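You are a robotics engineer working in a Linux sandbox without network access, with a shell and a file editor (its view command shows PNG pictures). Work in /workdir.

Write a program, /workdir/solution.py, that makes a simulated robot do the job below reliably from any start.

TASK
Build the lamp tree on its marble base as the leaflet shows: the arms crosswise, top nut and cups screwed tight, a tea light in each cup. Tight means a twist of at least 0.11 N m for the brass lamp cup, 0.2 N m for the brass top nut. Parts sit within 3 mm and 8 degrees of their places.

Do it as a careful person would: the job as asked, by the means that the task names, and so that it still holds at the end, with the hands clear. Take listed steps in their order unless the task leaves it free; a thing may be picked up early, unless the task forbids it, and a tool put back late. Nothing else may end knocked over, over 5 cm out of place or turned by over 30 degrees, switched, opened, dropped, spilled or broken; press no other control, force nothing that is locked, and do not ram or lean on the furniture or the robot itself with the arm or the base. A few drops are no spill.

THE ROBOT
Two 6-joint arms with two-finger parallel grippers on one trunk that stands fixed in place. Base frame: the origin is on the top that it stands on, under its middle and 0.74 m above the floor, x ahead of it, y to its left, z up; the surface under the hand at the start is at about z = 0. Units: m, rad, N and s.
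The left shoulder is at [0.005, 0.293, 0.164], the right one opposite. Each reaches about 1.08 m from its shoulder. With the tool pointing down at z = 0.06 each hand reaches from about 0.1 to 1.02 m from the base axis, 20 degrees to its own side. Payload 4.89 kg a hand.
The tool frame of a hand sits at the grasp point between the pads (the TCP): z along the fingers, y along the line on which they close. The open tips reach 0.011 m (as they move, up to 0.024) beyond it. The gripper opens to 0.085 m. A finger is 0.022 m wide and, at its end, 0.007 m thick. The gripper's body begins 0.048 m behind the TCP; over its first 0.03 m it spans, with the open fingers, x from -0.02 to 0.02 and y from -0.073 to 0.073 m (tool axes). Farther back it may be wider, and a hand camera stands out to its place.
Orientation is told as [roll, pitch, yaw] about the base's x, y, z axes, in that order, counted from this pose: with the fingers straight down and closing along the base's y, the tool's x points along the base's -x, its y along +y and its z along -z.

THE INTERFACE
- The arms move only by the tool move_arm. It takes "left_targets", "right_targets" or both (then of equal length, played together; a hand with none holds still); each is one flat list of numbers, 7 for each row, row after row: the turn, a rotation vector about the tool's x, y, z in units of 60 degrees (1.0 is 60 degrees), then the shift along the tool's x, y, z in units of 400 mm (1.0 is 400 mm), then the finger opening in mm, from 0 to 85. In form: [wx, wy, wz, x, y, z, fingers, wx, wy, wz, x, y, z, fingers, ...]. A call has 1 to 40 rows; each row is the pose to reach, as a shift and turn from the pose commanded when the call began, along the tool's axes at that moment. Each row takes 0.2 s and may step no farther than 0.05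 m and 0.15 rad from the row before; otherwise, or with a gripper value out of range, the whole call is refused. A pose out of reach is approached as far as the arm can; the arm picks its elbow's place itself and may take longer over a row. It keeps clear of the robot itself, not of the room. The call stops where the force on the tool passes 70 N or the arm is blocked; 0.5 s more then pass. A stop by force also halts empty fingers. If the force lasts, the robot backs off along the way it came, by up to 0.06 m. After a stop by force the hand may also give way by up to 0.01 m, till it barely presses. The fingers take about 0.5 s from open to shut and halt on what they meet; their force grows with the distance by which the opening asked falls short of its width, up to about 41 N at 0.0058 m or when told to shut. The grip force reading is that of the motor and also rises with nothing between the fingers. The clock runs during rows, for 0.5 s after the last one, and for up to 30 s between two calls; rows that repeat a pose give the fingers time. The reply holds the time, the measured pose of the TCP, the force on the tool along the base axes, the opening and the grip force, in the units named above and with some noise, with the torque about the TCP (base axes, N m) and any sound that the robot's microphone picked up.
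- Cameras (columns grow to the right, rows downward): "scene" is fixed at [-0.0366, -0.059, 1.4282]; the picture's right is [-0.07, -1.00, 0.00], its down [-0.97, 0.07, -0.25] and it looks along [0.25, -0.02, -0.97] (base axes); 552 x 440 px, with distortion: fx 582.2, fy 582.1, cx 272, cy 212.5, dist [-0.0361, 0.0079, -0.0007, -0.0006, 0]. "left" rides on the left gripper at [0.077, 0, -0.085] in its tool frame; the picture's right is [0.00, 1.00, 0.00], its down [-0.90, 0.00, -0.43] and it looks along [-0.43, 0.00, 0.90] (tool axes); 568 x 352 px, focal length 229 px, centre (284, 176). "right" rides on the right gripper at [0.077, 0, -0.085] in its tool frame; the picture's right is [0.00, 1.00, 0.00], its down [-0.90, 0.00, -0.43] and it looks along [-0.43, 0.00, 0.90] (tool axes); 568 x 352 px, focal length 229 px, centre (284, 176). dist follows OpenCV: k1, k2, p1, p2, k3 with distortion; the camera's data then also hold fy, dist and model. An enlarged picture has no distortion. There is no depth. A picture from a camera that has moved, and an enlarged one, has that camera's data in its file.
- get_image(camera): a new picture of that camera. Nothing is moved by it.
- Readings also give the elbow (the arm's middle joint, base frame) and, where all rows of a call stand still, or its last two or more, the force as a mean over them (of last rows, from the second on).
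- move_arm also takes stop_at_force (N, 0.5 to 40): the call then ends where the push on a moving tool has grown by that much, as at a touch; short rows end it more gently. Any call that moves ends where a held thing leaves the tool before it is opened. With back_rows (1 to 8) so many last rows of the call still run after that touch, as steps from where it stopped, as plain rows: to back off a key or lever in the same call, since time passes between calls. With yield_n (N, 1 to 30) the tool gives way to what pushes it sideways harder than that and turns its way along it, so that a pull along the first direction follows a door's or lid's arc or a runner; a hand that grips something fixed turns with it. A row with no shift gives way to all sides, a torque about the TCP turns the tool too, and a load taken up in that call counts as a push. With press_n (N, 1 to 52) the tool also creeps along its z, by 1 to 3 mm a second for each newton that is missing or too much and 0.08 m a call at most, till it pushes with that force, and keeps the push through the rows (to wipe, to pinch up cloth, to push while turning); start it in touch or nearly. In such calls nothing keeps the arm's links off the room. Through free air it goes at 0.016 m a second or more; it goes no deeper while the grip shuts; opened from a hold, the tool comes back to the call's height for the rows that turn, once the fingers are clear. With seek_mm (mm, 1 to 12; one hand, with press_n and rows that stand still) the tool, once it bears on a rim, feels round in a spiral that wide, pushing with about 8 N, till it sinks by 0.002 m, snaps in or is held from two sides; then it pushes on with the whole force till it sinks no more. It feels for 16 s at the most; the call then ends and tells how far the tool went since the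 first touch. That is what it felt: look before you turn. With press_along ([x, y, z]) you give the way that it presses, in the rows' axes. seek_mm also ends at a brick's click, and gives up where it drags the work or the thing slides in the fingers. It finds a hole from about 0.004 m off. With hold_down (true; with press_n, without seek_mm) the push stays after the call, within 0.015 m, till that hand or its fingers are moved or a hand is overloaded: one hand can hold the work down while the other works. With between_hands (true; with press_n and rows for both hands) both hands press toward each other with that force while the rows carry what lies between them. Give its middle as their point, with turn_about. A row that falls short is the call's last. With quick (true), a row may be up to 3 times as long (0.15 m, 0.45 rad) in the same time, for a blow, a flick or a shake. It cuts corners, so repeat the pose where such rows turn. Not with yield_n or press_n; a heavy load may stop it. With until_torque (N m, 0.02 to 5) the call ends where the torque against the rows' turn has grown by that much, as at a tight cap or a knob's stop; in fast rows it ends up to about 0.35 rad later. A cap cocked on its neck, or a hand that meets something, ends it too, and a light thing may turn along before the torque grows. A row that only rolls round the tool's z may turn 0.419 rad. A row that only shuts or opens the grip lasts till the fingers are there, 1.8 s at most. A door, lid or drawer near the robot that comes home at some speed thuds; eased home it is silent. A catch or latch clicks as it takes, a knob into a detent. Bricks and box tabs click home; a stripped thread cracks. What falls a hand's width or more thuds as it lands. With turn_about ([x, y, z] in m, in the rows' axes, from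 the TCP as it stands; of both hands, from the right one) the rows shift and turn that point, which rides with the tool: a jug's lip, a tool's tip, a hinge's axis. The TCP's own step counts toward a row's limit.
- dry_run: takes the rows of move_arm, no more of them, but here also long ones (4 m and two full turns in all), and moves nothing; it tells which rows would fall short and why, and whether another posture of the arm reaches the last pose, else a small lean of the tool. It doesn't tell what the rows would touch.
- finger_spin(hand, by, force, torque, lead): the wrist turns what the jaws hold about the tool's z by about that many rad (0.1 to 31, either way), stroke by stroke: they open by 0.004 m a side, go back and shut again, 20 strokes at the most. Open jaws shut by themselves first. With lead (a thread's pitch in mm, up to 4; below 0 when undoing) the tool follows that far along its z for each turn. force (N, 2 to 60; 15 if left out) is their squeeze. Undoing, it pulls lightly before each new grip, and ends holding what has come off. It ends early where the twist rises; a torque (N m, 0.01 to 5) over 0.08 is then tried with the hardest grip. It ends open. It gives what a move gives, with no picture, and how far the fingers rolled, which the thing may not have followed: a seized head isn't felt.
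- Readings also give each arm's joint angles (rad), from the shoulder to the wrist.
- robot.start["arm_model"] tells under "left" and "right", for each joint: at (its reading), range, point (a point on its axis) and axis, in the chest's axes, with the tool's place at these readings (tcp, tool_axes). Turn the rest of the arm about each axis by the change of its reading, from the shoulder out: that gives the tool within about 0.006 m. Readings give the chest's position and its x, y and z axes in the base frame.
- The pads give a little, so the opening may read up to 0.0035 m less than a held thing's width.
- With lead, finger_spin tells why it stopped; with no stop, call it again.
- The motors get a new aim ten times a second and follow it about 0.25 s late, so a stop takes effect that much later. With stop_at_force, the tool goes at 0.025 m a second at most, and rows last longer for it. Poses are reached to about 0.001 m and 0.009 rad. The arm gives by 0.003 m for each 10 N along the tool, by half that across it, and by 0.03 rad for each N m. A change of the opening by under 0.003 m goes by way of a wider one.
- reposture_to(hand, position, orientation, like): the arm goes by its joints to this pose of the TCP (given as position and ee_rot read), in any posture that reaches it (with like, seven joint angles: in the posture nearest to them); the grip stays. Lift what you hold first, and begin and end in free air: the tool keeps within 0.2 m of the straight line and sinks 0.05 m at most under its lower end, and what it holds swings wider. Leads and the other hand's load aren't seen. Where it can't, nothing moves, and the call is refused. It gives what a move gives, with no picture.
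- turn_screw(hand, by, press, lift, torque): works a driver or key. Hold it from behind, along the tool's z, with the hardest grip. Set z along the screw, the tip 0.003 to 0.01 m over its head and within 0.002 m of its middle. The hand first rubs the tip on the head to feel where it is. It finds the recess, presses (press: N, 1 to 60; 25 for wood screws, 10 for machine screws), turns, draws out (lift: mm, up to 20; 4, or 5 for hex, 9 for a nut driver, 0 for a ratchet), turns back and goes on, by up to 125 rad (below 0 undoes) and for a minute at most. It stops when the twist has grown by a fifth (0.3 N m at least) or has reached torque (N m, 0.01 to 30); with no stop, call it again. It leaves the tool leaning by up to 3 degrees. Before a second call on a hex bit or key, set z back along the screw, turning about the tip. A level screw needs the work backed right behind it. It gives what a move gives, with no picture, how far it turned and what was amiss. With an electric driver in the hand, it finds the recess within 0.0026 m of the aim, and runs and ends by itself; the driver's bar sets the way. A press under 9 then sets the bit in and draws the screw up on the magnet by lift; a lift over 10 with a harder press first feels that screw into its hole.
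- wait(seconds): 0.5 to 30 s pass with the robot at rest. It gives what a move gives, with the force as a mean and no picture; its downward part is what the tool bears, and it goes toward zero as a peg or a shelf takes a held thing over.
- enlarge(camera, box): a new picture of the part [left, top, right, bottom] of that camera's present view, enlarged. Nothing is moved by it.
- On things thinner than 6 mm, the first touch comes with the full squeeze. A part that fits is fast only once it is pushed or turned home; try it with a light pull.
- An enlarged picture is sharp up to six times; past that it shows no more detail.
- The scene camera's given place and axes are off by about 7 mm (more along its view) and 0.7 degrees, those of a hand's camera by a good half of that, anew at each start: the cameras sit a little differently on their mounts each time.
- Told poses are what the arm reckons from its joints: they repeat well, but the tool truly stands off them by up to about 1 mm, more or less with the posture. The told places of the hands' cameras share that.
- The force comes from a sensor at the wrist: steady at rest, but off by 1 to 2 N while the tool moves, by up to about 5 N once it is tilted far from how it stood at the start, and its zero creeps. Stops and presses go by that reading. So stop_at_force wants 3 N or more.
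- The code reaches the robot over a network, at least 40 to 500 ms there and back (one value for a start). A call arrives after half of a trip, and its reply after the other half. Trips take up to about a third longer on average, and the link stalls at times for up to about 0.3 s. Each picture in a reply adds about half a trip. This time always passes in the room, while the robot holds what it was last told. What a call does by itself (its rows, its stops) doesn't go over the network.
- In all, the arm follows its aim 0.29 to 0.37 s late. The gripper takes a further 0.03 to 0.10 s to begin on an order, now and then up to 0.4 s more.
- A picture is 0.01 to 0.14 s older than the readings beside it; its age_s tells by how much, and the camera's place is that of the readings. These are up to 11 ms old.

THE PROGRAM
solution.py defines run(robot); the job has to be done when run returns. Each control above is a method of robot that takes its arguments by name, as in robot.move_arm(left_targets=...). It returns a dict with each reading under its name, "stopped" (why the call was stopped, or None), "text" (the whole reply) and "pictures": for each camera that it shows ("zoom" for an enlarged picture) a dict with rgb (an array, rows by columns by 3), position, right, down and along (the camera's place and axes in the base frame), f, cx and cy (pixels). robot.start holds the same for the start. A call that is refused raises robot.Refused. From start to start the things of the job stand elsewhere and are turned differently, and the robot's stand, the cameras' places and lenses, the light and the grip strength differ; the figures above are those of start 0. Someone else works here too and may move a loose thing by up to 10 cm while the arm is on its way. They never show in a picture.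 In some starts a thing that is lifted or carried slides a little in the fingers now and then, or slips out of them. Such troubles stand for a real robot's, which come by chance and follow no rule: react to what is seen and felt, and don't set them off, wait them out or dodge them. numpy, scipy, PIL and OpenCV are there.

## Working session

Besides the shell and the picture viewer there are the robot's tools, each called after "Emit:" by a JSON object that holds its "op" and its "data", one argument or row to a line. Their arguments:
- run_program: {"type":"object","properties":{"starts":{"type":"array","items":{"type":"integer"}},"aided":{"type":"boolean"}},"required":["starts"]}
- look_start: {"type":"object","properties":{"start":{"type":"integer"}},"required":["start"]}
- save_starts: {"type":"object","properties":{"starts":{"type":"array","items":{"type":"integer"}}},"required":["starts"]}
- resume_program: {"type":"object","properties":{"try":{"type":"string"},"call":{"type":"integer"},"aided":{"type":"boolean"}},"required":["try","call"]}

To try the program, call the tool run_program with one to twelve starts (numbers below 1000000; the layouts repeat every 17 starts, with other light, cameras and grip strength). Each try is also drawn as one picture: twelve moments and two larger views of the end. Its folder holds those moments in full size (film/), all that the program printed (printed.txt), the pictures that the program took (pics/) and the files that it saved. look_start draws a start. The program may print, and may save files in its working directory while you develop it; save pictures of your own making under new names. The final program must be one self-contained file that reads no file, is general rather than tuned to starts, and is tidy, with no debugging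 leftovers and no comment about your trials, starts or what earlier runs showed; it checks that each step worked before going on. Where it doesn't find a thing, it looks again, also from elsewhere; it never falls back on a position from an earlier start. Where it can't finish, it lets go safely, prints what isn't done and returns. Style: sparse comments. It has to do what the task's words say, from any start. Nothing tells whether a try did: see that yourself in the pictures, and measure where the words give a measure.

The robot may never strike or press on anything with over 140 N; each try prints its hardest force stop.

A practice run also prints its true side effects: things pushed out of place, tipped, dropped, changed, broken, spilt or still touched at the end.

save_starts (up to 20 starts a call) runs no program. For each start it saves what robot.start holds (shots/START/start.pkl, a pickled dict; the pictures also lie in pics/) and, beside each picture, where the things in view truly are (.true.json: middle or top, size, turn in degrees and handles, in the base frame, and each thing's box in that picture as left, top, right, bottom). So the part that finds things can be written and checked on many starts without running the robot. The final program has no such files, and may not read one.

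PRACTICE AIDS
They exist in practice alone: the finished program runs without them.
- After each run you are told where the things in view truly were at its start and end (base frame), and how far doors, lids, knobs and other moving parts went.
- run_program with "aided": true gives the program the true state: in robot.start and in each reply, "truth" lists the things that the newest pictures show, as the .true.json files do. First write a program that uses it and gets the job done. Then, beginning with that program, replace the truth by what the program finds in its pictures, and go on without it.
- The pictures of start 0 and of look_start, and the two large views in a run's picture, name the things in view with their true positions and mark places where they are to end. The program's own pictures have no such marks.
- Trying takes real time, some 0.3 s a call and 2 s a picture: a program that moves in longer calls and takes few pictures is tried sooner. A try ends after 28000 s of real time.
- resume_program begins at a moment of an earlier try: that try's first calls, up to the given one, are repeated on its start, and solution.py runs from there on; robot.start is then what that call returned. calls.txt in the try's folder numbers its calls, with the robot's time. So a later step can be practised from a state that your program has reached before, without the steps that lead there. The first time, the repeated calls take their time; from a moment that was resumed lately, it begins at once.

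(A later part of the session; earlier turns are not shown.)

Emit:
{"op": "run_program", "data": {
  "starts": [521,80,1,2,3,5,6,8,13,14,15,16],
  "aided": true
}}

```text
start 521: the program ran to its end; ended at 1306 s after 949 calls; force stops 0; side effects: none; picture: runs/046_start521/film.png
truly, at the start (base frame, m): marble lamp base middle [0.249, 0.012, 0.084], turned -93.0 degrees; red bead middle [0.337, 0.182, 0.02], turned -78.0 degrees; long lamp arm middle [0.091, 0.157, 0.012], turned -72.0 degrees; tea light middle [0.312, -0.343, 0.009], turned 11.0 degrees; tea light middle [0.153, -0.099, 0.009], turned -87.0 degrees; green bead middle [0.101, -0.042, 0.028], turned -83.0 degrees; short lamp arm middle [0.433, 0.338, 0.012], turned -108.0 degrees; tea light middle [0.444, -0.253, 0.009], turned 145.0 degrees; brass lamp cup middle [0.276, -0.249, 0.012], turned -53.0 degrees; brass lamp cup middle [0.192, -0.277, 0.012], turned 1.0 degrees; brass lamp cup middle [0.364, 0.049, 0.012], turned -69.0 degrees; brass lamp cup middle [0.28, -0.159, 0.012], turned 144.0 degrees; brass top nut middle [0.177, 0.265, 0.023], turned 99.0 degrees; lamp tree leaflet middle [0.519, 0.019, 0.133], turned -88.0 degrees
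truly, at the end (base frame, m): marble lamp base middle [0.249, 0.012, 0.084], turned -93.0 degrees; red bead middle [0.25, 0.012, 0.052], turned -78.0 degrees; long lamp arm middle [0.249, 0.012, 0.084], turned -3.0 degrees; tea light middle [0.316, -0.346, 0.009], turned 11.0 degrees; tea light middle [0.153, -0.099, 0.009], turned -87.0 degrees; green bead middle [0.249, 0.012, 0.115], turned -86.0 degrees; short lamp arm middle [0.249, 0.013, 0.155], turned -93.0 degrees; tea light middle [0.444, -0.253, 0.009], turned 145.0 degrees; tea light middle [0.304, -0.203, 0.009], turned -96.0 degrees; brass lamp cup middle [0.349, 0.008, 0.101], turned -69.0 degrees; brass lamp cup middle [0.32, 0.15, 0.012], turned 27.0 degrees; brass lamp cup middle [0.149, 0.017, 0.102], turned -49.0 degrees; brass lamp cup middle [0.251, 0.063, 0.165], turned 165.0 degrees; brass top nut middle [0.249, 0.012, 0.187], turned -20.0 degrees
the tea light slipped out of the fingers; trying again
solution.py:2154: RuntimeWarning: invalid value encountered in arccos
  return f"err {np.round((c-t['centre'])*1000,1)} tilt {t['tilt']}/{np.degrees(np.arccos(min(1,part.frame[2,2]))):.1f}{y}"
the top nut slipped out of the fingers; trying again
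the cup slipped out of the fingers; trying again
the cup slipped out of the fingers; trying again
the place of the cup was not found; trying again
the place of the cup was not found; trying again
the place of the cup was not found; trying again
the place of the cup was not found; trying again
Giving up: the place of the cup was not found. Not done: 2 x cup, 4 x tea light.
clock 1305.7 {'tea light': 1, 'cup': 1}

start 80: the program ran to its end; ended at 1717 s after 1022 calls; force stops 0; side effects: none; picture: runs/046_start80/film.png
truly, at the start (base frame, m): marble lamp base middle [0.295, -0.286, 0.084], turned -94.0 degrees; red bead middle [0.176, -0.338, 0.02], turned -116.0 degrees; long lamp arm middle [0.534, -0.032, 0.012], turned 4.0 degrees; tea light middle [0.313, -0.424, 0.009], turned -112.0 degrees; tea light middle [0.321, -0.682, 0.009], turned -107.0 degrees; green bead middle [0.463, -0.219, 0.028], turned -161.0 degrees; short lamp arm middle [0.334, -0.114, 0.012], turned 70.0 degrees; tea light middle [0.474, -0.361, 0.009], turned -90.0 degrees; tea light middle [0.338, -0.605, 0.009], turned -11.0 degrees; brass lamp cup middle [0.152, -0.636, 0.012], turned -99.0 degrees; brass lamp cup middle [0.175, -0.717, 0.012], turned -23.0 degrees; brass lamp cup middle [0.24, -0.496, 0.012], turned -48.0 degrees; brass lamp cup middle [0.362, -0.535, 0.012], turned -65.0 degrees; brass top nut middle [0.254, -0.095, 0.023], turned 28.0 degrees; lamp tree leaflet middle [0.635, -0.3, 0.133], turned -90.0 degrees; red pot middle [0.323, 0.155, 0.009], turned -90.0 degrees
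truly, at the end (base frame, m): marble lamp base middle [0.295, -0.288, 0.084], turned -94.0 degrees; red bead middle [0.295, -0.288, 0.052], turned -131.0 degrees; long lamp arm middle [0.295, -0.289, 0.084], turned 85.0 degrees; tea light middle [0.431, -0.325, 0.009], turned -168.0 degrees; tea light middle [0.395, -0.401, 0.009], turned -92.0 degrees; green bead middle [0.295, -0.287, 0.114], turned -160.0 degrees; short lamp arm middle [0.295, -0.288, 0.153], turned 176.0 degrees; tea light middle [0.474, -0.361, 0.009], turned -90.0 degrees; tea light middle [0.338, -0.605, 0.009], turned -11.0 degrees; brass lamp cup middle [0.303, -0.189, 0.101], turned 130.0 degrees; brass lamp cup middle [0.363, -0.293, 0.171], turned -90.0 degrees; brass lamp cup middle [0.287, -0.388, 0.101], turned -113.0 degrees; brass lamp cup middle [0.235, -0.29, 0.173], turned -151.0 degrees; brass top nut middle [0.295, -0.288, 0.187], turned -108.0 degrees
truly, parts that move: painted swivel lid turns from 0 (shut) to 135 (open) degrees: 130 at the start, 130 to 130 on the way, 130 at the end; painted swivel lid turns from 0 (shut) to 135 (open) degrees: 130 at the start, 130 to 130 on the way, 130 at the end; painted swivel lid turns from 0 (shut) to 135 (open) degrees: 130 at the start, 130 to 130 on the way, 130 at the end
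the tea light slipped out of the fingers; trying again
the cup is not in its place; trying again
solution.py:2154: RuntimeWarning: invalid value encountered in arccos
  return f"err {np.round((c-t['centre'])*1000,1)} tilt {t['tilt']}/{np.degrees(np.arccos(min(1,part.frame[2,2]))):.1f}{y}"
no cup was found; trying again
no cup was found; trying again
no cup was found; trying again
Giving up: no cup was found. Not done: 1 x cup, 4 x tea light.
clock 1716.4 {'tea light': 1}

start 1: the program ran to its end; ended at 1491 s after 860 calls; force stops 0; side effects: none; picture: runs/046_start1/film.png
truly, at the start (base frame, m): marble lamp base middle [0.301, -0.02, 0.084], turned -96.0 degrees; red bead middle [0.139, 0.029, 0.02], turned -112.0 degrees; long lamp arm middle [0.453, 0.25, 0.012], turned -76.0 degrees; tea light middle [0.232, -0.402, 0.009], turned 67.0 degrees; tea light middle [0.445, -0.087, 0.009], turned -162.0 degrees; green bead middle [0.351, 0.141, 0.028], turned -21.0 degrees; short lamp arm middle [0.266, 0.233, 0.012], turned -110.0 degrees; tea light middle [0.457, -0.187, 0.009], turned 4.0 degrees; tea light middle [0.255, -0.308, 0.009], turned 85.0 degrees; brass lamp cup middle [0.337, -0.152, 0.012], turned -27.0 degrees; brass lamp cup middle [0.35, -0.228, 0.012], turned 75.0 degrees; brass lamp cup middle [0.099, -0.145, 0.012], turned -132.0 degrees; brass lamp cup middle [0.18, -0.188, 0.012], turned -25.0 degrees; brass top nut middle [0.228, 0.092, 0.023], turned 157.0 degrees; lamp tree leaflet middle [0.626, -0.002, 0.133], turned -89.0 degrees
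truly, at the end (base frame, m): marble lamp base middle [0.301, -0.02, 0.084], turned -96.0 degrees; red bead middle [0.302, -0.021, 0.052], turned -112.0 degrees; long lamp arm middle [0.301, -0.02, 0.084], turned -96.0 degrees; tea light middle [0.232, -0.402, 0.009], turned 67.0 degrees; tea light middle [0.445, -0.087, 0.009], turned -162.0 degrees; green bead middle [0.301, -0.02, 0.115], turned -21.0 degrees; short lamp arm middle [0.301, -0.02, 0.154], turned 175.0 degrees; tea light middle [0.457, -0.187, 0.009], turned 4.0 degrees; tea light middle [0.255, -0.308, 0.009], turned 85.0 degrees; brass lamp cup middle [0.311, 0.068, 0.103], turned -134.0 degrees; brass lamp cup middle [0.292, -0.12, 0.101], turned 44.0 degrees; brass lamp cup middle [0.099, -0.145, 0.012], turned -132.0 degrees; brass lamp cup middle [0.37, 0.15, 0.012], turned 18.0 degrees; brass top nut middle [0.301, -0.02, 0.187], turned -100.0 degrees
truly, parts that move: painted swivel lid turns from 0 (shut) to 135 (open) degrees: 130 at the start, 130 to 130 on the way, 130 at the end
the top nut slipped out of the fingers; trying again
the fingers missed the top nut; trying again
no hand can get at the top nut; trying again
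the cup is not in its place; trying again
the place of the cup was not found; trying again
the place of the cup was not found; trying again
the place of the cup was not found; trying again
Giving up: the place of the cup was not found. Not done: 3 x cup, 4 x tea light.
clock 1490.7 {'top nut': 1}

start 2: the program ran to its end; ended at 485 s after 294 calls; force stops 0; side effects: none; picture: runs/046_start2/film.png
truly, at the start (base frame, m): marble lamp base middle [0.325, 0.099, 0.084], turned 84.0 degrees; red bead middle [0.226, 0.249, 0.02], turned -152.0 degrees; long lamp arm middle [0.484, 0.169, 0.012], turned 80.0 degrees; tea light middle [0.411, -0.132, 0.009], turned 49.0 degrees; tea light middle [0.206, -0.375, 0.009], turned -154.0 degrees; green bead middle [0.161, 0.115, 0.028], turned 15.0 degrees; short lamp arm middle [0.406, 0.379, 0.012], turned 6.0 degrees; tea light middle [0.463, -0.353, 0.009], turned 35.0 degrees; tea light middle [0.355, -0.012, 0.009], turned -17.0 degrees; brass lamp cup middle [0.251, -0.287, 0.012], turned -111.0 degrees; brass lamp cup middle [0.263, -0.033, 0.012], turned 146.0 degrees; brass lamp cup middle [0.314, -0.146, 0.012], turned 90.0 degrees; brass lamp cup middle [0.42, -0.215, 0.012], turned -95.0 degrees; brass top nut middle [0.306, 0.223, 0.023], turned 140.0 degrees; lamp tree leaflet middle [0.634, 0.001, 0.133], turned -90.0 degrees; painted pine box middle [0.423, 0.5, 0.013], turned -88.0 degrees
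truly, at the end (base frame, m): marble lamp base middle [0.325, 0.099, 0.084], turned 84.0 degrees; red bead middle [0.325, 0.099, 0.052], turned -152.0 degrees; long lamp arm middle [0.325, 0.099, 0.084], turned 84.0 degrees; tea light middle [0.411, -0.132, 0.009], turned 49.0 degrees; tea light middle [0.206, -0.375, 0.009], turned -154.0 degrees; green bead middle [0.325, 0.099, 0.115], turned 15.0 degrees; short lamp arm middle [0.325, 0.099, 0.154], turned -6.0 degrees; tea light middle [0.463, -0.353, 0.009], turned 35.0 degrees; tea light middle [0.355, -0.012, 0.009], turned -17.0 degrees; brass lamp cup middle [0.251, -0.287, 0.012], turned -111.0 degrees; brass lamp cup middle [0.263, -0.033, 0.012], turned 146.0 degrees; brass lamp cup middle [0.314, -0.146, 0.012], turned 90.0 degrees; brass lamp cup middle [0.42, -0.215, 0.012], turned -95.0 degrees; brass top nut middle [0.367, 0.217, 0.011], turned 69.0 degrees
the top nut slipped out of the fingers; trying again
no hand can get at the top nut; trying again
no hand can get at the top nut; trying again
no hand can get at the top nut; trying again
no hand can get at the top nut; trying again
Giving up: no hand can get at the top nut. Not done: 1 x top nut, 4 x cup, 4 x tea light.
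clock 484.9 {}

start 3: the program ran to its end; ended at 1107 s after 640 calls; force stops 0; side effects: lamp cup is still touched; picture: runs/046_start3/film.png
truly, at the start (base frame, m): marble lamp base middle [0.37, -0.012, 0.084], turned -85.0 degrees; red bead middle [0.244, 0.389, 0.02], turned 87.0 degrees; long lamp arm middle [0.449, 0.276, 0.012], turned -83.0 degrees; tea light middle [0.21, -0.029, 0.009], turned -54.0 degrees; tea light middle [0.449, -0.219, 0.009], turned -62.0 degrees; green bead middle [0.139, 0.147, 0.028], turned 142.0 degrees; short lamp arm middle [0.323, 0.312, 0.012], turned -109.0 degrees; tea light middle [0.434, -0.128, 0.009], turned -2.0 degrees; tea light middle [0.087, -0.266, 0.009], turned -129.0 degrees; brass lamp cup middle [0.241, -0.169, 0.012], turned -104.0 degrees; brass lamp cup middle [0.337, -0.14, 0.012], turned 40.0 degrees; brass lamp cup middle [0.302, -0.337, 0.012], turned 154.0 degrees; brass lamp cup middle [0.487, 0.004, 0.012], turned 17.0 degrees; brass top nut middle [0.312, 0.107, 0.023], turned 44.0 degrees; lamp tree leaflet middle [0.635, 0.0, 0.133], turned -90.0 degrees; painted pine box middle [0.423, 0.5, 0.013], turned -88.0 degrees
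truly, at the end (base frame, m): marble lamp base middle [0.37, -0.012, 0.084], turned -85.0 degrees; red bead middle [0.371, -0.012, 0.052], turned 88.0 degrees; long lamp arm middle [0.37, -0.012, 0.084], turned 5.0 degrees; tea light middle [0.21, -0.029, 0.009], turned -54.0 degrees; tea light middle [0.449, -0.219, 0.009], turned -62.0 degrees; green bead middle [0.37, -0.012, 0.116], turned 143.0 degrees; short lamp arm middle [0.37, -0.012, 0.155], turned -82.0 degrees; tea light middle [0.434, -0.128, 0.009], turned -2.0 degrees; tea light middle [0.32, -0.25, 0.009], turned -128.0 degrees; brass lamp cup middle [0.265, -0.143, 0.012], turned -154.0 degrees; brass lamp cup middle [0.32, 0.509, 0.551], turned 119.0 degrees; brass lamp cup middle [0.27, -0.021, 0.096], turned 34.0 degrees; brass lamp cup middle [0.487, 0.004, 0.012], turned 17.0 degrees; brass top nut middle [0.37, -0.012, 0.187], turned 171.0 degrees
the cup is not in its place; trying again
the cup slipped out of the fingers; trying again
the place of the cup was not found; trying again
the place of the cup was not found; trying again
Giving up: the left hand met something on its way down. Not done: 3 x cup, 4 x tea light.
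clock 1106.9 {'cup': 1}

start 5: the program ran to its end; ended at 1223 s after 859 calls; force stops 0; side effects: none; picture: runs/046_start5/film.png
truly, at the start (base frame, m): marble lamp base middle [0.278, 0.026, 0.084], turned 91.0 degrees; red bead middle [0.146, 0.096, 0.02], turned 6.0 degrees; long lamp arm middle [0.447, 0.188, 0.012], turned 98.0 degrees; tea light middle [0.082, -0.095, 0.009], turned -25.0 degrees; tea light middle [0.18, -0.236, 0.009], turned -104.0 degrees; green bead middle [0.397, -0.072, 0.028], turned 120.0 degrees; short lamp arm middle [0.36, 0.243, 0.012], turned 87.0 degrees; tea light middle [0.449, -0.288, 0.009], turned 37.0 degrees; tea light middle [0.228, -0.125, 0.009], turned 81.0 degrees; brass lamp cup middle [0.368, -0.286, 0.012], turned 166.0 degrees; brass lamp cup middle [0.595, -0.338, 0.012], turned -69.0 degrees; brass lamp cup middle [0.351, -0.149, 0.012], turned 129.0 degrees; brass lamp cup middle [0.254, -0.209, 0.012], turned -81.0 degrees; brass top nut middle [0.294, 0.297, 0.023], turned -116.0 degrees; lamp tree leaflet middle [0.632, -0.001, 0.133], turned -89.0 degrees
truly, at the end (base frame, m): marble lamp base middle [0.278, 0.026, 0.084], turned 91.0 degrees; red bead middle [0.278, 0.027, 0.052], turned 6.0 degrees; long lamp arm middle [0.279, 0.026, 0.084], turned 91.0 degrees; tea light middle [0.277, 0.127, 0.112], turned 35.0 degrees; tea light middle [0.212, 0.025, 0.182], turned -100.0 degrees; green bead middle [0.279, 0.027, 0.115], turned 124.0 degrees; short lamp arm middle [0.279, 0.027, 0.153], turned 1.0 degrees; tea light middle [0.346, 0.028, 0.182], turned 8.0 degrees; tea light middle [0.28, -0.073, 0.111], turned 51.0 degrees; brass lamp cup middle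 [0.28, -0.074, 0.101], turned 108.0 degrees; brass lamp cup middle [0.211, 0.025, 0.172], turned -112.0 degrees; brass lamp cup middle [0.277, 0.126, 0.102], turned 105.0 degrees; brass lamp cup middle [0.347, 0.028, 0.172], turned -122.0 degrees; brass top nut middle [0.278, 0.026, 0.187], turned 100.0 degrees
the cup is not in its place; trying again
the tea light slipped out of the fingers; trying again
solution.py:2154: RuntimeWarning: invalid value encountered in arccos
  return f"err {np.round((c-t['centre'])*1000,1)} tilt {t['tilt']}/{np.degrees(np.arccos(min(1,part.frame[2,2]))):.1f}{y}"
the tea light slipped out of the fingers; trying again
the tea light slipped out of the fingers; trying again
the tea light slipped out of the fingers; trying again
The lamp tree is finished.
clock 1222.9 {'tea light': 4}

start 6: the program ran to its end; ended at 977 s after 641 calls; force stops 0; side effects: none; picture: runs/046_start6/film.png
truly, at the start (base frame, m): marble lamp base middle [0.347, 0.045, 0.084], turned 76.0 degrees; red bead middle [0.331, -0.115, 0.02], turned -108.0 degrees; long lamp arm middle [0.418, 0.307, 0.012], turned 92.0 degrees; tea light middle [0.337, -0.359, 0.009], turned -117.0 degrees; tea light middle [0.215, -0.102, 0.009], turned -43.0 degrees; green bead middle [0.193, 0.254, 0.028], turned 68.0 degrees; short lamp arm middle [0.329, 0.237, 0.012], turned 67.0 degrees; tea light middle [0.137, -0.197, 0.009], turned 172.0 degrees; tea light middle [0.357, -0.217, 0.009], turned 124.0 degrees; brass lamp cup middle [0.222, -0.182, 0.012], turned 165.0 degrees; brass lamp cup middle [0.221, -0.35, 0.012], turned 61.0 degrees; brass lamp cup middle [0.201, 0.106, 0.012], turned -144.0 degrees; brass lamp cup middle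 [0.276, -0.259, 0.012], turned 147.0 degrees; brass top nut middle [0.222, 0.168, 0.023], turned 90.0 degrees; lamp tree leaflet middle [0.585, 0.0, 0.133], turned -90.0 degrees
truly, at the end (base frame, m): marble lamp base middle [0.347, 0.045, 0.084], turned 76.0 degrees; red bead middle [0.346, 0.045, 0.052], turned -109.0 degrees; long lamp arm middle [0.347, 0.045, 0.084], turned 75.0 degrees; tea light middle [0.337, -0.359, 0.009], turned -117.0 degrees; tea light middle [0.215, -0.102, 0.009], turned -43.0 degrees; green bead middle [0.347, 0.045, 0.115], turned 65.0 degrees; short lamp arm middle [0.347, 0.045, 0.154], turned -15.0 degrees; tea light middle [0.137, -0.197, 0.009], turned 172.0 degrees; tea light middle [0.357, -0.217, 0.009], turned 124.0 degrees; brass lamp cup middle [0.363, 0.142, 0.103], turned 107.0 degrees; brass lamp cup middle [0.221, -0.35, 0.012], turned 61.0 degrees; brass lamp cup middle [0.42, 0.225, 0.012], turned 113.0 degrees; brass lamp cup middle [0.32, -0.051, 0.101], turned 69.0 degrees; brass top nut middle [0.347, 0.045, 0.187], turned -82.0 degrees
the cup slipped out of the fingers; trying again
the cup is not in its place; trying again
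the place of the cup was not found; trying again
the place of the cup was not found; trying again
Giving up: the place of the cup was not found. Not done: 3 x cup, 4 x tea light.
clock 976.7 {'cup': 1}

start 8: the program ran to its end; ended at 665 s after 385 calls; force stops 0; side effects: none; picture: runs/046_start8/film.png
truly, at the start (base frame, m): marble lamp base middle [0.281, -0.019, 0.084], turned -54.0 degrees; red bead middle [0.14, 0.134, 0.02], turned -137.0 degrees; long lamp arm middle [0.409, 0.159, 0.012], turned -86.0 degrees; tea light middle [0.233, -0.363, 0.009], turned 130.0 degrees; tea light middle [0.133, -0.202, 0.009], turned 156.0 degrees; green bead middle [0.063, 0.222, 0.028], turned -23.0 degrees; short lamp arm middle [0.319, 0.223, 0.012], turned -77.0 degrees; tea light middle [0.525, -0.348, 0.009], turned 115.0 degrees; tea light middle [0.42, -0.048, 0.009], turned 41.0 degrees; brass lamp cup middle [0.121, 0.031, 0.012], turned 126.0 degrees; brass lamp cup middle [0.397, -0.196, 0.012], turned 120.0 degrees; brass lamp cup middle [0.353, -0.383, 0.012], turned 7.0 degrees; brass lamp cup middle [0.36, -0.275, 0.012], turned 173.0 degrees; brass top nut middle [0.212, 0.361, 0.023], turned 115.0 degrees; lamp tree leaflet middle [0.583, -0.084, 0.133], turned -91.0 degrees
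truly, at the end (base frame, m): marble lamp base middle [0.281, -0.019, 0.084], turned -54.0 degrees; red bead middle [0.282, -0.019, 0.052], turned -136.0 degrees; long lamp arm middle [0.281, -0.019, 0.084], turned 36.0 degrees; tea light middle [0.233, -0.363, 0.009], turned 130.0 degrees; tea light middle [0.133, -0.202, 0.009], turned 156.0 degrees; green bead middle [0.282, -0.019, 0.115], turned -24.0 degrees; short lamp arm middle [0.274, 0.119, 0.011], turned -10.0 degrees; tea light middle [0.525, -0.348, 0.009], turned 115.0 degrees; tea light middle [0.42, -0.048, 0.009], turned 41.0 degrees; brass lamp cup middle [0.121, 0.031, 0.012], turned 126.0 degrees; brass lamp cup middle [0.397, -0.196, 0.012], turned 120.0 degrees; brass lamp cup middle [0.353, -0.383, 0.012], turned 7.0 degrees; brass lamp cup middle [0.36, -0.275, 0.012], turned 173.0 degrees; brass top nut middle [0.212, 0.361, 0.023], turned 115.0 degrees
truly, parts that move: painted swivel lid turns from 0 (shut) to 135 (open) degrees: 130 at the start, 130 to 130 on the way, 130 at the end
the short arm slipped out of the fingers; trying again
no short arm was found; trying again
the fingers missed the short arm; trying again
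the fingers missed the short arm; trying again
Giving up: no short arm was found. Not done: 1 x short arm, 1 x top nut, 4 x cup, 4 x tea light.
clock 665.0 {'short arm': 1}

start 13: the program ran to its end; ended at 1359 s after 836 calls; force stops 0; side effects: none; picture: runs/046_start13/film.png
truly, at the start (base frame, m): marble lamp base middle [0.269, 0.032, 0.084], turned -116.0 degrees; red bead middle [0.316, 0.165, 0.02], turned 3.0 degrees; long lamp arm middle [0.472, 0.158, 0.012], turned -100.0 degrees; tea light middle [0.422, -0.122, 0.009], turned 45.0 degrees; tea light middle [0.282, -0.363, 0.009], turned 129.0 degrees; green bead middle [0.318, 0.242, 0.028], turned -18.0 degrees; short lamp arm middle [0.391, 0.329, 0.012], turned 166.0 degrees; tea light middle [0.143, -0.302, 0.009], turned -127.0 degrees; tea light middle [0.495, -0.113, 0.009], turned -175.0 degrees; brass lamp cup middle [0.192, -0.155, 0.012], turned -129.0 degrees; brass lamp cup middle [0.467, -0.008, 0.012], turned -176.0 degrees; brass lamp cup middle [0.446, -0.199, 0.012], turned -3.0 degrees; brass lamp cup middle [0.573, -0.296, 0.012], turned -127.0 degrees; brass top nut middle [0.554, 0.248, 0.023], turned 91.0 degrees; lamp tree leaflet middle [0.635, 0.0, 0.133], turned -90.0 degrees
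truly, at the end (base frame, m): marble lamp base middle [0.269, 0.032, 0.084], turned -116.0 degrees; red bead middle [0.269, 0.032, 0.052], turned 3.0 degrees; long lamp arm middle [0.269, 0.032, 0.084], turned -116.0 degrees; tea light middle [0.422, -0.122, 0.009], turned 45.0 degrees; tea light middle [0.282, -0.363, 0.009], turned 129.0 degrees; green bead middle [0.269, 0.032, 0.114], turned -18.0 degrees; short lamp arm middle [0.269, 0.032, 0.153], turned 154.0 degrees; tea light middle [0.143, -0.302, 0.009], turned -127.0 degrees; tea light middle [0.495, -0.113, 0.009], turned -175.0 degrees; brass lamp cup middle [0.21, 0.055, 0.173], turned 80.0 degrees; brass lamp cup middle [0.313, 0.121, 0.101], turned -92.0 degrees; brass lamp cup middle [0.225, -0.058, 0.101], turned -70.0 degrees; brass lamp cup middle [0.33, 0.002, 0.171], turned 114.0 degrees; brass top nut middle [0.269, 0.032, 0.187], turned -44.0 degrees
truly, parts that move: painted swivel lid turns from 0 (shut) to 135 (open) degrees: 130 at the start, 130 to 130 on the way, 130 at the end
the cup slipped out of the fingers; trying again
the cup is not in its place; trying again
no cup was found; trying again
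no cup was found; trying again
no cup was found; trying again
Giving up: no cup was found. Not done: 1 x cup, 4 x tea light.
clock 1359.4 {'cup': 1}

start 14: the program ran to its end; ended at 2181 s after 1266 calls; force stops 0; side effects: none; picture: runs/046_start14/film.png
truly, at the start (base frame, m): marble lamp base middle [0.322, -0.063, 0.084], turned 30.0 degrees; red bead middle [0.166, 0.022, 0.02], turned 10.0 degrees; long lamp arm middle [0.454, 0.208, 0.012], turned -88.0 degrees; tea light middle [0.393, -0.266, 0.009], turned -167.0 degrees; tea light middle [0.469, -0.365, 0.009], turned 174.0 degrees; green bead middle [0.176, 0.324, 0.028], turned -59.0 degrees; short lamp arm middle [0.36, 0.174, 0.012], turned -97.0 degrees; tea light middle [0.156, -0.19, 0.009], turned -61.0 degrees; tea light middle [0.471, -0.034, 0.009], turned -2.0 degrees; brass lamp cup middle [0.267, 0.069, 0.012], turned -83.0 degrees; brass lamp cup middle [0.19, -0.118, 0.012], turned 11.0 degrees; brass lamp cup middle [0.463, -0.21, 0.012], turned 30.0 degrees; brass lamp cup middle [0.242, -0.424, 0.012], turned -55.0 degrees; brass top nut middle [0.181, 0.193, 0.023], turned -3.0 degrees; lamp tree leaflet middle [0.63, -0.043, 0.133], turned -90.0 degrees
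truly, at the end (base frame, m): marble lamp base middle [0.322, -0.063, 0.084], turned 30.0 degrees; red bead middle [0.321, -0.062, 0.052], turned -135.0 degrees; long lamp arm middle [0.321, -0.063, 0.084], turned -151.0 degrees; tea light middle [0.207, -0.539, 0.019], turned 91.0 degrees; tea light middle [0.232, -0.111, 0.111], turned 164.0 degrees; green bead middle [0.321, -0.063, 0.115], turned -58.0 degrees; short lamp arm middle [0.321, -0.063, 0.153], turned -60.0 degrees; tea light middle [0.195, -0.499, 0.019], turned 83.0 degrees; tea light middle [0.408, -0.015, 0.111], turned -46.0 degrees; brass lamp cup middle [0.234, -0.111, 0.101], turned 12.0 degrees; brass lamp cup middle [0.287, -0.004, 0.171], turned 96.0 degrees; brass lamp cup middle [0.356, -0.122, 0.172], turned 117.0 degrees; brass lamp cup middle [0.409, -0.014, 0.101], turned 169.0 degrees; brass top nut middle [0.322, -0.063, 0.187], turned -139.0 degrees
truly, parts that move: painted swivel lid turns from 0 (shut) to 135 (open) degrees: 130 at the start, 130 to 130 on the way, 130 at the end
the red bead slipped out of the fingers; trying again
the fingers missed the red bead; trying again
the fingers missed the red bead; trying again
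the cup slipped out of the fingers; trying again
the place of the cup was not found; trying again
the tea light slipped out of the fingers; trying again
the tea light slipped out of the fingers; trying again
the tea light slipped out of the fingers; trying again
no hand can get at the tea light; trying again
the tea light slipped out of the fingers; trying again
no hand can get at the tea light; trying again
no hand can get at the tea light; trying again
Giving up: no hand can get at the tea light. Not done: 2 x tea light.
clock 2181.1 {'red bead': 1, 'cup': 1, 'tea light': 4}

start 15: the program ran to its end; ended at 1443 s after 985 calls; force stops 0; side effects: none; picture: runs/046_start15/film.png
truly, at the start (base frame, m): marble lamp base middle [0.264, 0.091, 0.084], turned -70.0 degrees; red bead middle [0.117, 0.196, 0.02], turned -72.0 degrees; long lamp arm middle [0.442, 0.318, 0.012], turned 92.0 degrees; tea light middle [0.563, -0.347, 0.009], turned 78.0 degrees; tea light middle [0.487, -0.187, 0.009], turned 75.0 degrees; green bead middle [0.322, 0.381, 0.028], turned 106.0 degrees; short lamp arm middle [0.322, 0.305, 0.012], turned 167.0 degrees; tea light middle [0.26, -0.1, 0.009], turned 156.0 degrees; tea light middle [0.354, -0.147, 0.009], turned 155.0 degrees; brass lamp cup middle [0.327, -0.295, 0.012], turned 50.0 degrees; brass lamp cup middle [0.2, -0.321, 0.012], turned 129.0 degrees; brass lamp cup middle [0.348, -0.042, 0.012], turned -71.0 degrees; brass lamp cup middle [0.377, -0.218, 0.012], turned -107.0 degrees; brass top nut middle [0.387, 0.218, 0.023], turned 178.0 degrees; lamp tree leaflet middle [0.635, 0.0, 0.133], turned -90.0 degrees
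truly, at the end (base frame, m): marble lamp base middle [0.264, 0.091, 0.084], turned -70.0 degrees; red bead middle [0.265, 0.091, 0.052], turned -73.0 degrees; long lamp arm middle [0.265, 0.091, 0.084], turned 110.0 degrees; tea light middle [0.563, -0.347, 0.009], turned 78.0 degrees; tea light middle [0.487, -0.187, 0.009], turned 75.0 degrees; green bead middle [0.265, 0.09, 0.114], turned 105.0 degrees; short lamp arm middle [0.265, 0.091, 0.153], turned -160.0 degrees; tea light middle [0.26, -0.1, 0.009], turned 156.0 degrees; tea light middle [0.354, -0.147, 0.009], turned 155.0 degrees; brass lamp cup middle [0.298, -0.003, 0.101], turned 12.0 degrees; brass lamp cup middle [0.207, 0.07, 0.173], turned -91.0 degrees; brass lamp cup middle [0.328, 0.114, 0.171], turned -131.0 degrees; brass lamp cup middle [0.231, 0.185, 0.102], turned 63.0 degrees; brass top nut middle [0.264, 0.091, 0.187], turned -144.0 degrees
truly, parts that move: painted swivel lid turns from 0 (shut) to 135 (open) degrees: 130 at the start, 130 to 130 on the way, 130 at the end
the top nut slipped out of the fingers; trying again
the cup slipped out of the fingers; trying again
the cup is not in its place; trying again
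no cup was found; trying again
no cup was found; trying again
Giving up: no cup was found. Not done: 1 x cup, 4 x tea light.
clock 1443.3 {'top nut': 1, 'cup': 1}

start 16: the program ran to its end; ended at 1913 s after 1130 calls; force stops 0; side effects: none; picture: runs/046_start16/film.png
truly, at the start (base frame, m): marble lamp base middle [0.408, -0.034, 0.084], turned 38.0 degrees; red bead middle [0.334, 0.314, 0.02], turned -119.0 degrees; long lamp arm middle [0.472, 0.314, 0.012], turned 53.0 degrees; tea light middle [0.326, -0.304, 0.009], turned -48.0 degrees; tea light middle [0.448, -0.375, 0.009], turned 32.0 degrees; green bead middle [0.213, 0.303, 0.028], turned 26.0 degrees; short lamp arm middle [0.192, 0.029, 0.012], turned -169.0 degrees; tea light middle [0.276, -0.066, 0.009], turned -29.0 degrees; brass lamp cup middle [0.537, -0.268, 0.012], turned 80.0 degrees; brass lamp cup middle [0.287, -0.225, 0.012], turned -15.0 degrees; brass lamp cup middle [0.409, -0.255, 0.012], turned 28.0 degrees; brass lamp cup middle [0.257, -0.366, 0.012], turned 0.0 degrees; brass top nut middle [0.5, 0.12, 0.023], turned -39.0 degrees; lamp tree leaflet middle [0.633, -0.014, 0.133], turned -90.0 degrees
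truly, at the end (base frame, m): marble lamp base middle [0.408, -0.034, 0.084], turned 38.0 degrees; red bead middle [0.409, -0.033, 0.052], turned -90.0 degrees; long lamp arm middle [0.408, -0.033, 0.084], turned 37.0 degrees; tea light middle [0.33, -0.094, 0.111], turned -47.0 degrees; tea light middle [0.449, -0.085, 0.181], turned 2.0 degrees; green bead middle [0.409, -0.033, 0.115], turned 27.0 degrees; short lamp arm middle [0.408, -0.033, 0.153], turned 128.0 degrees; tea light middle [0.488, 0.026, 0.111], turned -106.0 degrees; tea light middle [0.344, -0.097, 0.009], turned -129.0 degrees; brass lamp cup middle [0.45, -0.087, 0.171], turned 79.0 degrees; brass lamp cup middle [0.488, 0.027, 0.101], turned 0.0 degrees; brass lamp cup middle [0.329, -0.094, 0.101], turned -84.0 degrees; brass lamp cup middle [0.367, 0.02, 0.172], turned -49.0 degrees; brass top nut middle [0.408, -0.034, 0.187], turned 157.0 degrees
truly, parts that move: painted swivel lid turns from 0 (shut) to 135 (open) degrees: 130 at the start, 130 to 130 on the way, 130 at the end
the cup slipped out of the fingers; trying again
the tea light slipped out of the fingers; trying again
the tea light slipped out of the fingers; trying again
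the tea light slipped out of the fingers; trying again
no hand can get at the tea light; trying again
the tea light slipped out of the fingers; trying again
solution.py:2154: RuntimeWarning: invalid value encountered in arccos
  return f"err {np.round((c-t['centre'])*1000,1)} tilt {t['tilt']}/{np.degrees(np.arccos(min(1,part.frame[2,2]))):.1f}{y}"
no hand can get at the tea light; trying again
no hand can get at the tea light; trying again
no hand can get at the tea light; trying again
no hand can get at the tea light; trying again
Giving up: no hand can get at the tea light. Not done: 1 x tea light.
clock 1913.1 {'cup': 1, 'tea light': 4}
```

```bash
cd /workdir && for s in 521 1 3 6 80 13 15; do echo "== $s"; grep -n "TROUBLE" runs/046_start$s/trace.txt | grep -m1 "place of\|not in its" | cut -d: -f1 | while read n; do sed -n "$((n-6)),$((n))p" runs/046_start$s/trace.txt | cut -c1-200; done; done; echo; grep -h -A3 "DROP" runs/046_start*/trace.txt | grep "DROP\| T after" | cut -c1-150
```

```text
== 521
[ 966.5 c670 p162]   fit short armx1 pics[162] sup 0.15 at [0.2493 0.0126 0.142 ] moved [ 0.  0. -0.] err [ 0.3 -0.4 -1.5] tilt 6/0.0 dyaw -0.6 0.1s
[ 966.5 c671 p163]     any way cup pic 163 0.28 at [0.1575 0.5813 0.0115] lean 0 err [ -93.5  518.3 -153.5] tilt 6/0.0 0.4s
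[ 972.9 c674 p164]   fit basex1 pics[164] sup 1.00 at [0.2491 0.0123 0.    ] moved [-0.1 -0.3  0. ] err [0.1 0.3 0.1] tilt 0/0.0 dyaw -0.0 0.1s
[ 972.9 c674 p164]   fit long armx3 pics[164] sup 0.68 at [0.2491 0.0123 0.072 ] moved [ 0. -0. -0.] err [ 0.1  0.3 -0.4] tilt 0/0.0 dyaw 0.1 0.1s
[ 972.9 c674 p164]   fit short armx1 pics[164] sup 0.45 at [0.2491 0.0123 0.142 ] moved [-0.  0.  0.] err [ 0.1 -0.7 -1.4] tilt 6/0.0 dyaw 0.2 0.1s
[ 978.2 c680 p166]   fit short armx1 pics[165, 166] sup 0.21 at [0.2493 0.01   0.1417] moved [ 0.1 -2.2 -0.3] err [ 0.3 -3.  -1.8] tilt 6/0.0 dyaw 0.2 0.2s
[ 978.2 c680 p166] TROUBLE the place of the cup was not found ['step', 'mount', 'put', 'aim'] [('left', array([ 0.3299,  0.4792,  0.5501, -0.    ,  0.003 ]), 0.0543), ('right', array([ 0.2154,  0.1053
== 1
[ 909.8 c515 p119]   fit long armx1 pics[118, 119] sup 0.54 at [ 0.3018 -0.0237  0.0726] moved [ 0.7 -2.2  0.6] err [ 0.8 -3.7  0.2] tilt 3/0.0 dyaw -0.2 0.2s
[ 913.3 c518 p120]   fit cupx1 pics[120] sup 0.84 at [0.3126 0.0753 0.1223] moved [ 0.2 -0.  -0.5] err [ 0.6 -0.6 -0.2] tilt 0/0.4 0.1s
[ 913.3 c518 p120]   fit cupx1 pics[120] sup 0.84 at [0.3127 0.0753 0.1223] moved [ 0.2 -0.  -0.5] err [ 0.7 -0.7 -0.2] tilt 0/0.4 0.0s
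[ 913.3 c518 p120]   fit cupx1 pics[120] sup 0.84 at [0.3127 0.0753 0.1223] moved [ 0.2 -0.  -0.5] err [ 0.7 -0.7 -0.2] tilt 0/0.4 0.1s
[ 913.3 c518 p120]   fit cupx1 pics[120] sup 0.82 at [0.3127 0.0753 0.1222] moved [ 0.2 -0.1 -0.6] err [ 0.7 -0.7 -0.3] tilt 0/0.4 0.0s
[ 930.0 c527 p121]   fit cupx1 pics[121] sup 0.27 at [0.3115 0.0738 0.0946] moved [-1.1 -1.9  5.8] err [0.5 5.8 3.1] tilt 29/0.0 0.1s
[ 930.0 c527 p121] TROUBLE the cup is not in its place ['step', 'mount'] [('left', array([ 0.3312,  0.4796,  0.5511, -0.004 , -0.004 ]), 0.0548), ('right', array([ 0.3132,  0.0749,  0.1706, -1.703 , -
== 3
[ 717.0 c415 p85]   fit cupx1 pics[85] sup 0.82 at [ 0.4659 -0.0014  0.1207] moved [-0.9 -0.  -2.2] err [-0.1  0.5 -0.8] tilt 0/0.5 0.1s
[ 717.0 c415 p85]   fit cupx1 pics[85] sup 0.82 at [ 0.4658 -0.0009  0.1201] moved [-1.   0.4 -2.8] err [-0.2  0.9 -1.4] tilt 0/0.7 0.1s
[ 717.0 c415 p85]   fit cupx1 pics[85] sup 0.83 at [ 0.4657 -0.0008  0.1201] moved [-1.   0.5 -2.8] err [-0.2  1.  -1.4] tilt 0/0.9 0.1s
[ 717.0 c415 p85]   fit cupx1 pics[85] sup 0.84 at [ 0.4657 -0.0009  0.1202] moved [-1.1  0.4 -2.7] err [-0.2  0.9 -1.3] tilt 0/0.9 0.0s
[ 723.9 c420 p85]    mv right 13 {'stop_at_force': 4} [0.4673, -0.0002, 0.1235] [-0.007, 0.016, 1.966] F [3.1, -0.2, 1.1] T [0.08, 0.0, -0.03] w 0.0454 32.5 | stopped in row 13 (right hand): the force
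[ 736.4 c426 p86]   fit cupx1 pics[86] sup 0.34 at [0.4652 0.0005 0.0841] moved [-1.2  1.4 -4.7] err [ 3.2  3.5 -7.4] tilt 31/0.0 0.1s
[ 736.4 c426 p86] TROUBLE the cup is not in its place ['step', 'mount'] [('left', array([ 0.3293,  0.48  ,  0.55  ,  0.005 , -0.007 ]), 0.036), ('right', array([ 0.4665, -0.0019,  0.1758,  0.661 , -0.
== 6
[ 617.9 c398 p82]   fit cupx1 pics[82] sup 0.82 at [0.3683 0.1392 0.1226] moved [ 0.4  0.  -0.6] err [0.4 0.2 0.1] tilt 1/0.4 0.1s
[ 617.9 c398 p82]   fit cupx1 pics[82] sup 0.82 at [0.3683 0.1392 0.1225] moved [ 0.4 -0.  -0.7] err [0.4 0.1 0. ] tilt 1/0.4 0.1s
[ 617.9 c398 p82]   fit cupx1 pics[82] sup 0.82 at [0.3683 0.1391 0.1225] moved [ 0.4 -0.  -0.7] err [0.4 0.1 0. ] tilt 1/0.4 0.1s
[ 617.9 c398 p82]   fit cupx1 pics[82] sup 0.83 at [0.3684 0.1392 0.1225] moved [ 0.4 -0.  -0.7] err [0.4 0.1 0. ] tilt 1/0.4 0.1s
[ 633.5 c411 p82]    mv left 12 {'stop_at_force': 4} [0.3692, 0.1405, 0.1223] [0.004, 0.005, -1.311] F [1.8, 2.2, 2.1] T [0.08, 0.1, -0.02] w 0.0452 32.4 | stopped in row 11 (left hand): the force on 
[ 645.7 c417 p83]   fit cupx1 pics[83] sup 0.25 at [0.367  0.1384 0.0895] moved [-1.6 -1.   0.8] err [ 4.  -2.6 -2. ] tilt 35/0.0 0.1s
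[ 645.7 c417 p83] TROUBLE the cup is not in its place ['step', 'mount'] [('left', array([ 0.3688,  0.1382,  0.174 ,  3.009 , -0.005 ]), 0.0543), ('right', array([ 0.3309, -0.3204,  0.5504, -0.005 , -0
== 80
[1126.9 c675 p128]   fit cupx1 pics[128] sup 0.87 at [ 0.2317 -0.2828  0.1926] moved [0.4 0.3 0.2] err [0.6 0.2 0.1] tilt 0/0.5 0.1s
[1126.9 c675 p128]   fit cupx1 pics[128] sup 0.86 at [ 0.2317 -0.2828  0.1926] moved [0.4 0.3 0.2] err [0.6 0.2 0.1] tilt 0/0.5 0.1s
[1126.9 c675 p128]   fit cupx1 pics[128] sup 0.85 at [ 0.2317 -0.2829  0.1926] moved [0.4 0.3 0.2] err [0.6 0.2 0.1] tilt 0/0.5 0.1s
[1138.4 c684 p128]    mv right 12 {'stop_at_force': 4} [0.2306, -0.2841, 0.1948] [0.004, 0.011, -0.127] F [-0.9, 1.0, 0.2] T [-0.09, 0.08, 0.0] w 0.0451 26.0 | stopped in row 7 (right hand): the force
[1143.4 c687 p128]    mv right 7 {'stop_at_force': 5} [0.2303, -0.2837, 0.1909] [-0.002, 0.017, -0.136] F [-2.9, 1.1, 1.1] T [-0.07, 0.17, 0.0] w 0.0451 25.8 | stopped in row 7 (right hand): the force
[1154.0 c693 p129]   fit cupx1 pics[129] sup 0.37 at [ 0.2324 -0.2841  0.1601] moved [ 1.2 -0.5  1.4] err [-2.6  5.9 -1.4] tilt 31/0.0 0.1s
[1154.0 c693 p129] TROUBLE the cup is not in its place ['step', 'mount'] [('left', array([ 0.3304,  0.4799,  0.5503, -0.004 ,  0.003 ]), 0.0543), ('right', array([ 0.2316, -0.2835,  0.2421, -1.1781, -
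== 13
[ 824.3 c515 p111]   fit cupx1 pics[111] sup 0.85 at [0.2116 0.0624 0.1922] moved [ 0.5 -0.7 -0.3] err [ 0.6  0.3 -0.3] tilt 1/0.6 0.0s
[ 824.3 c515 p111]   fit cupx1 pics[111] sup 0.84 at [0.2116 0.0624 0.1922] moved [ 0.5 -0.7 -0.3] err [ 0.6  0.3 -0.3] tilt 1/0.6 0.1s
[ 824.3 c515 p111]   fit cupx1 pics[111] sup 0.85 at [0.2116 0.0624 0.1922] moved [ 0.5 -0.7 -0.3] err [ 0.5  0.3 -0.3] tilt 1/0.5 0.0s
[ 833.3 c522 p111]    mv left 13 {'stop_at_force': 4} [0.2103, 0.0618, 0.1947] [-0.007, 0.007, -0.391] F [-1.1, 0.8, 0.0] T [-0.04, 0.02, -0.02] w 0.0456 26.9 | stopped in row 9 (left hand): the force
[ 838.3 c525 p111]    mv left 7 {'stop_at_force': 5} [0.2103, 0.0626, 0.1902] [-0.007, 0.016, -0.391] F [-2.7, 0.3, 1.5] T [0.06, 0.1, 0.01] w 0.0456 26.8 | stopped in row 7 (left hand): the force on 
[ 848.2 c531 p112]   fit cupx1 pics[112] sup 0.38 at [0.2095 0.0617 0.1618] moved [-1.6  0.2  3.1] err [-0.5  6.7  0.3] tilt 30/0.0 0.1s
[ 848.2 c531 p112] TROUBLE the cup is not in its place ['step', 'mount'] [('left', array([ 0.2114,  0.062 ,  0.243 , -1.178 , -0.008 ]), 0.0549), ('right', array([ 0.3302, -0.3202,  0.5497, -0.004 ,  
== 15
[1041.9 c726 p145]   fit cupx1 pics[145] sup 0.87 at [0.2032 0.0715 0.1914] moved [ 0.2  0.9 -1.6] err [ 0.3  0.5 -0.1] tilt 1/0.6 0.1s
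[1041.9 c726 p145]   fit cupx1 pics[145] sup 0.87 at [0.2032 0.0715 0.1914] moved [ 0.2  0.9 -1.6] err [ 0.3  0.5 -0.1] tilt 1/0.6 0.1s
[1041.9 c726 p145]   fit cupx1 pics[145] sup 0.87 at [0.2032 0.0715 0.1914] moved [ 0.2  0.9 -1.6] err [ 0.3  0.5 -0.1] tilt 1/0.6 0.1s
[1041.9 c726 p145]   fit cupx1 pics[145] sup 0.88 at [0.2032 0.0715 0.1914] moved [ 0.2  1.  -1.6] err [ 0.3  0.6 -0.1] tilt 1/0.6 0.1s
[1051.7 c735 p145]    mv left 12 {'stop_at_force': 4} [0.2015, 0.0706, 0.1911] [0.0, -0.014, 0.394] F [-0.5, -1.1, 3.2] T [0.16, -0.05, 0.01] w 0.0451 30.7 | stopped in row 12 (left hand): the force o
[1062.0 c741 p146]   fit cupx1 pics[146] sup 0.43 at [0.2038 0.071  0.1583] moved [ 1.3  0.  -0.5] err [-3.2  1.  -3.2] tilt 28/0.0 0.1s
[1062.0 c741 p146] TROUBLE the cup is not in its place ['step', 'mount'] [('left', array([ 0.2014,  0.0716,  0.2439, -0.388 ,  0.016 ]), 0.0542), ('right', array([ 0.3304, -0.3193,  0.5511,  0.004 ,  

[ 441.9 c269 p63] DROP top nut at [ 0.3151 -0.0006  0.2685] base [ 0.3    -0.0206 -0.    ]
[ 447.7 c273 p64]    T after brass top nut [0.314, 0.1, 0.011] tilt 102 yaw 175.0
[ 608.5 c378 p84] DROP cup at [0.348  0.0956 0.3089] base [0.2693 0.0314 0.    ]
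[ 616.1 c383 p85]    T after brass lamp cup [0.318, 0.233, 0.012] tilt 0 yaw 120.0
[ 137.9 c89 p36] DROP red bead at [0.3593 0.0666 0.2712] base [ 0.3216 -0.0624  0.    ]
[ 142.9 c93 p37]    T after red bead [0.312, 0.04, 0.021] tilt 68 yaw -28.0
[1172.4 c670 p145] DROP cup at [ 0.444  -0.0664  0.3228] base [ 0.3216 -0.0625  0.    ]
[1796.1 c1047 p222] DROP tea light at [0.396  0.0387 0.2711] base [ 0.3211 -0.0621  0.    ]
[1802.4 c1052 p223]    T after tea light [0.415, 0.043, 0.009] tilt 0 yaw -76.0
[1831.8 c1071 p228] DROP tea light at [ 0.296  -0.0259  0.2709] base [ 0.3214 -0.0629  0.    ]
[1843.8 c1076 p229]    T after tea light [0.207, -0.537, 0.019] tilt 90 yaw 91.0
[1945.4 c1139 p240] DROP tea light at [ 0.2956 -0.2249  0.1591] base [ 0.321  -0.0626  0.    ]
[1960.3 c1145 p241]    T after tea light [0.282, -0.22, 0.009] tilt 0 yaw -40.0
[2133.3 c1240 p265] DROP tea light at [ 0.308  -0.0808  0.2715] base [ 0.3215 -0.0614  0.    ]
[2139.8 c1245 p266]    T after tea light [0.195, -0.499, 0.019] tilt 90 yaw 83.0
[ 389.3 c280 p62] DROP top nut at [0.2703 0.1642 0.2711] base [ 0.2644  0.091  -0.    ]
[ 394.1 c284 p63]    T after brass top nut [0.319, 0.206, 0.011] tilt 102 yaw 105.0
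[ 875.6 c609 p117] DROP cup at [0.2871 0.1796 0.3417] base [0.2638 0.0924 0.    ]
[ 882.4 c614 p118]    T after brass lamp cup [0.036, 0.271, 0.012] tilt 0 yaw 146.0
[ 794.8 c525 p114] DROP cup at [0.4484 0.104  0.3101] base [ 0.4079 -0.0332 -0.    ]
[ 804.4 c530 p115]    T after brass lamp cup [0.345, 0.168, 0.012] tilt 0 yaw 61.0
[1054.0 c681 p143] DROP tea light at [ 0.2958 -0.1056  0.2646] base [ 0.4082 -0.0338  0.    ]
[1062.7 c686 p144]    T after tea light [0.344, -0.097, 0.009] tilt 180 yaw -129.0
[1158.7 c739 p150] DROP tea light at [ 0.5416 -0.3147  0.2858] base [ 0.4082 -0.0338  0.    ]
[1165.3 c744 p151]    T after tea light [0.568, -0.325, 0.009] tilt 0 yaw 42.0
[1332.7 c846 p169] DROP tea light at [ 0.5028 -0.2896  0.267 ] base [ 0.4079 -0.0337  0.    ]
[1339.2 c851 p170]    T after tea light [0.545, -0.338, 0.009] tilt 0 yaw 33.0
[1397.7 c880 p177] DROP tea light at [ 0.4761 -0.2112  0.2698] base [ 0.4079 -0.0337  0.    ]
[1403.8 c885 p178]    T after tea light [0.43, -0.194, 0.009] tilt 0 yaw 1.0
[ 814.0 c472 p95] DROP cup at [ 0.4775 -0.0397  0.3056] base [ 0.369  -0.0119  0.    ]
[ 822.8 c477 p96]    T after brass lamp cup [0.5, -0.145, 0.012] tilt 0 yaw 102.0
[ 822.8 c477 p96]    T after brass lamp cup [0.461, 0.0, 0.103] tilt 31 yaw 159.0
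[ 738.1 c529 p105] DROP tea light at [ 0.3705 -0.1715  0.2714] base [0.278  0.0254 0.    ]
[ 744.0 c534 p106]    T after tea light [0.39, -0.194, 0.009] tilt 0 yaw 38.0
[ 780.0 c554 p111] DROP tea light at [ 0.2877 -0.0848  0.2687] base [0.278  0.0254 0.    ]
[ 785.3 c559 p112]    T after tea light [0.207, -0.164, 0.009] tilt 0 yaw 70.0
[ 813.9 c575 p114] DROP tea light at [ 0.3586 -0.0085  0.2698] base [0.278  0.0254 0.    ]
[ 820.0 c580 p115]    T after tea light [0.526, -0.14, 0.019] tilt 90 yaw -72.0
[ 856.5 c603 p121] DROP tea light at [0.3021 0.0283 0.2702] base [0.2788 0.0259 0.    ]
[ 867.6 c608 p122]    T after tea light [0.466, 0.05, 0.009] tilt 0 yaw 36.0
[ 867.6 c608 p122]    T after tea light [0.526, -0.14, 0.019] tilt 90 yaw -72.0
[ 109.5 c84 p31] DROP tea light at [ 0.3496 -0.1896  0.1574] base [ 0.2493  0.0122 -0.    ]
[ 122.3 c89 p32]    T after tea light [0.304, -0.203, 0.009] tilt 180 yaw -96.0
[ 673.8 c460 p106] DROP cup at [0.2718 0.0673 0.334 ] base [0.2493 0.0122 0.    ]
[ 679.3 c465 p107]    T after brass lamp cup [0.251, 0.063, 0.166] tilt 6 yaw 165.0
[ 565.9 c363 p75] DROP cup at [0.37   0.0494 0.3419] base [0.3473 0.0459 0.    ]
[ 575.0 c368 p76]    T after brass lamp cup [0.467, 0.192, 0.012] tilt 0 yaw -173.0
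[ 333.3 c207 p48] DROP short arm at [0.2777 0.121  0.2679] base [ 0.2813 -0.0188 -0.    ]
[ 339.9 c212 p49]    T after short lamp arm [0.274, 0.116, 0.011] tilt 148 yaw -11.0
[ 478.4 c277 p65] DROP tea light at [ 0.4495 -0.3123  0.2649] base [ 0.295  -0.2858 -0.    ]
[ 484.1 c281 p66]    T after tea light [0.431, -0.325, 0.009] tilt 0 yaw -168.0
```

```bash
cd /workdir && sed -n '/install top nut/,$p' runs/046_start2/trace.txt | cut -c1-190 | head -60
```

```text
(no output)
```

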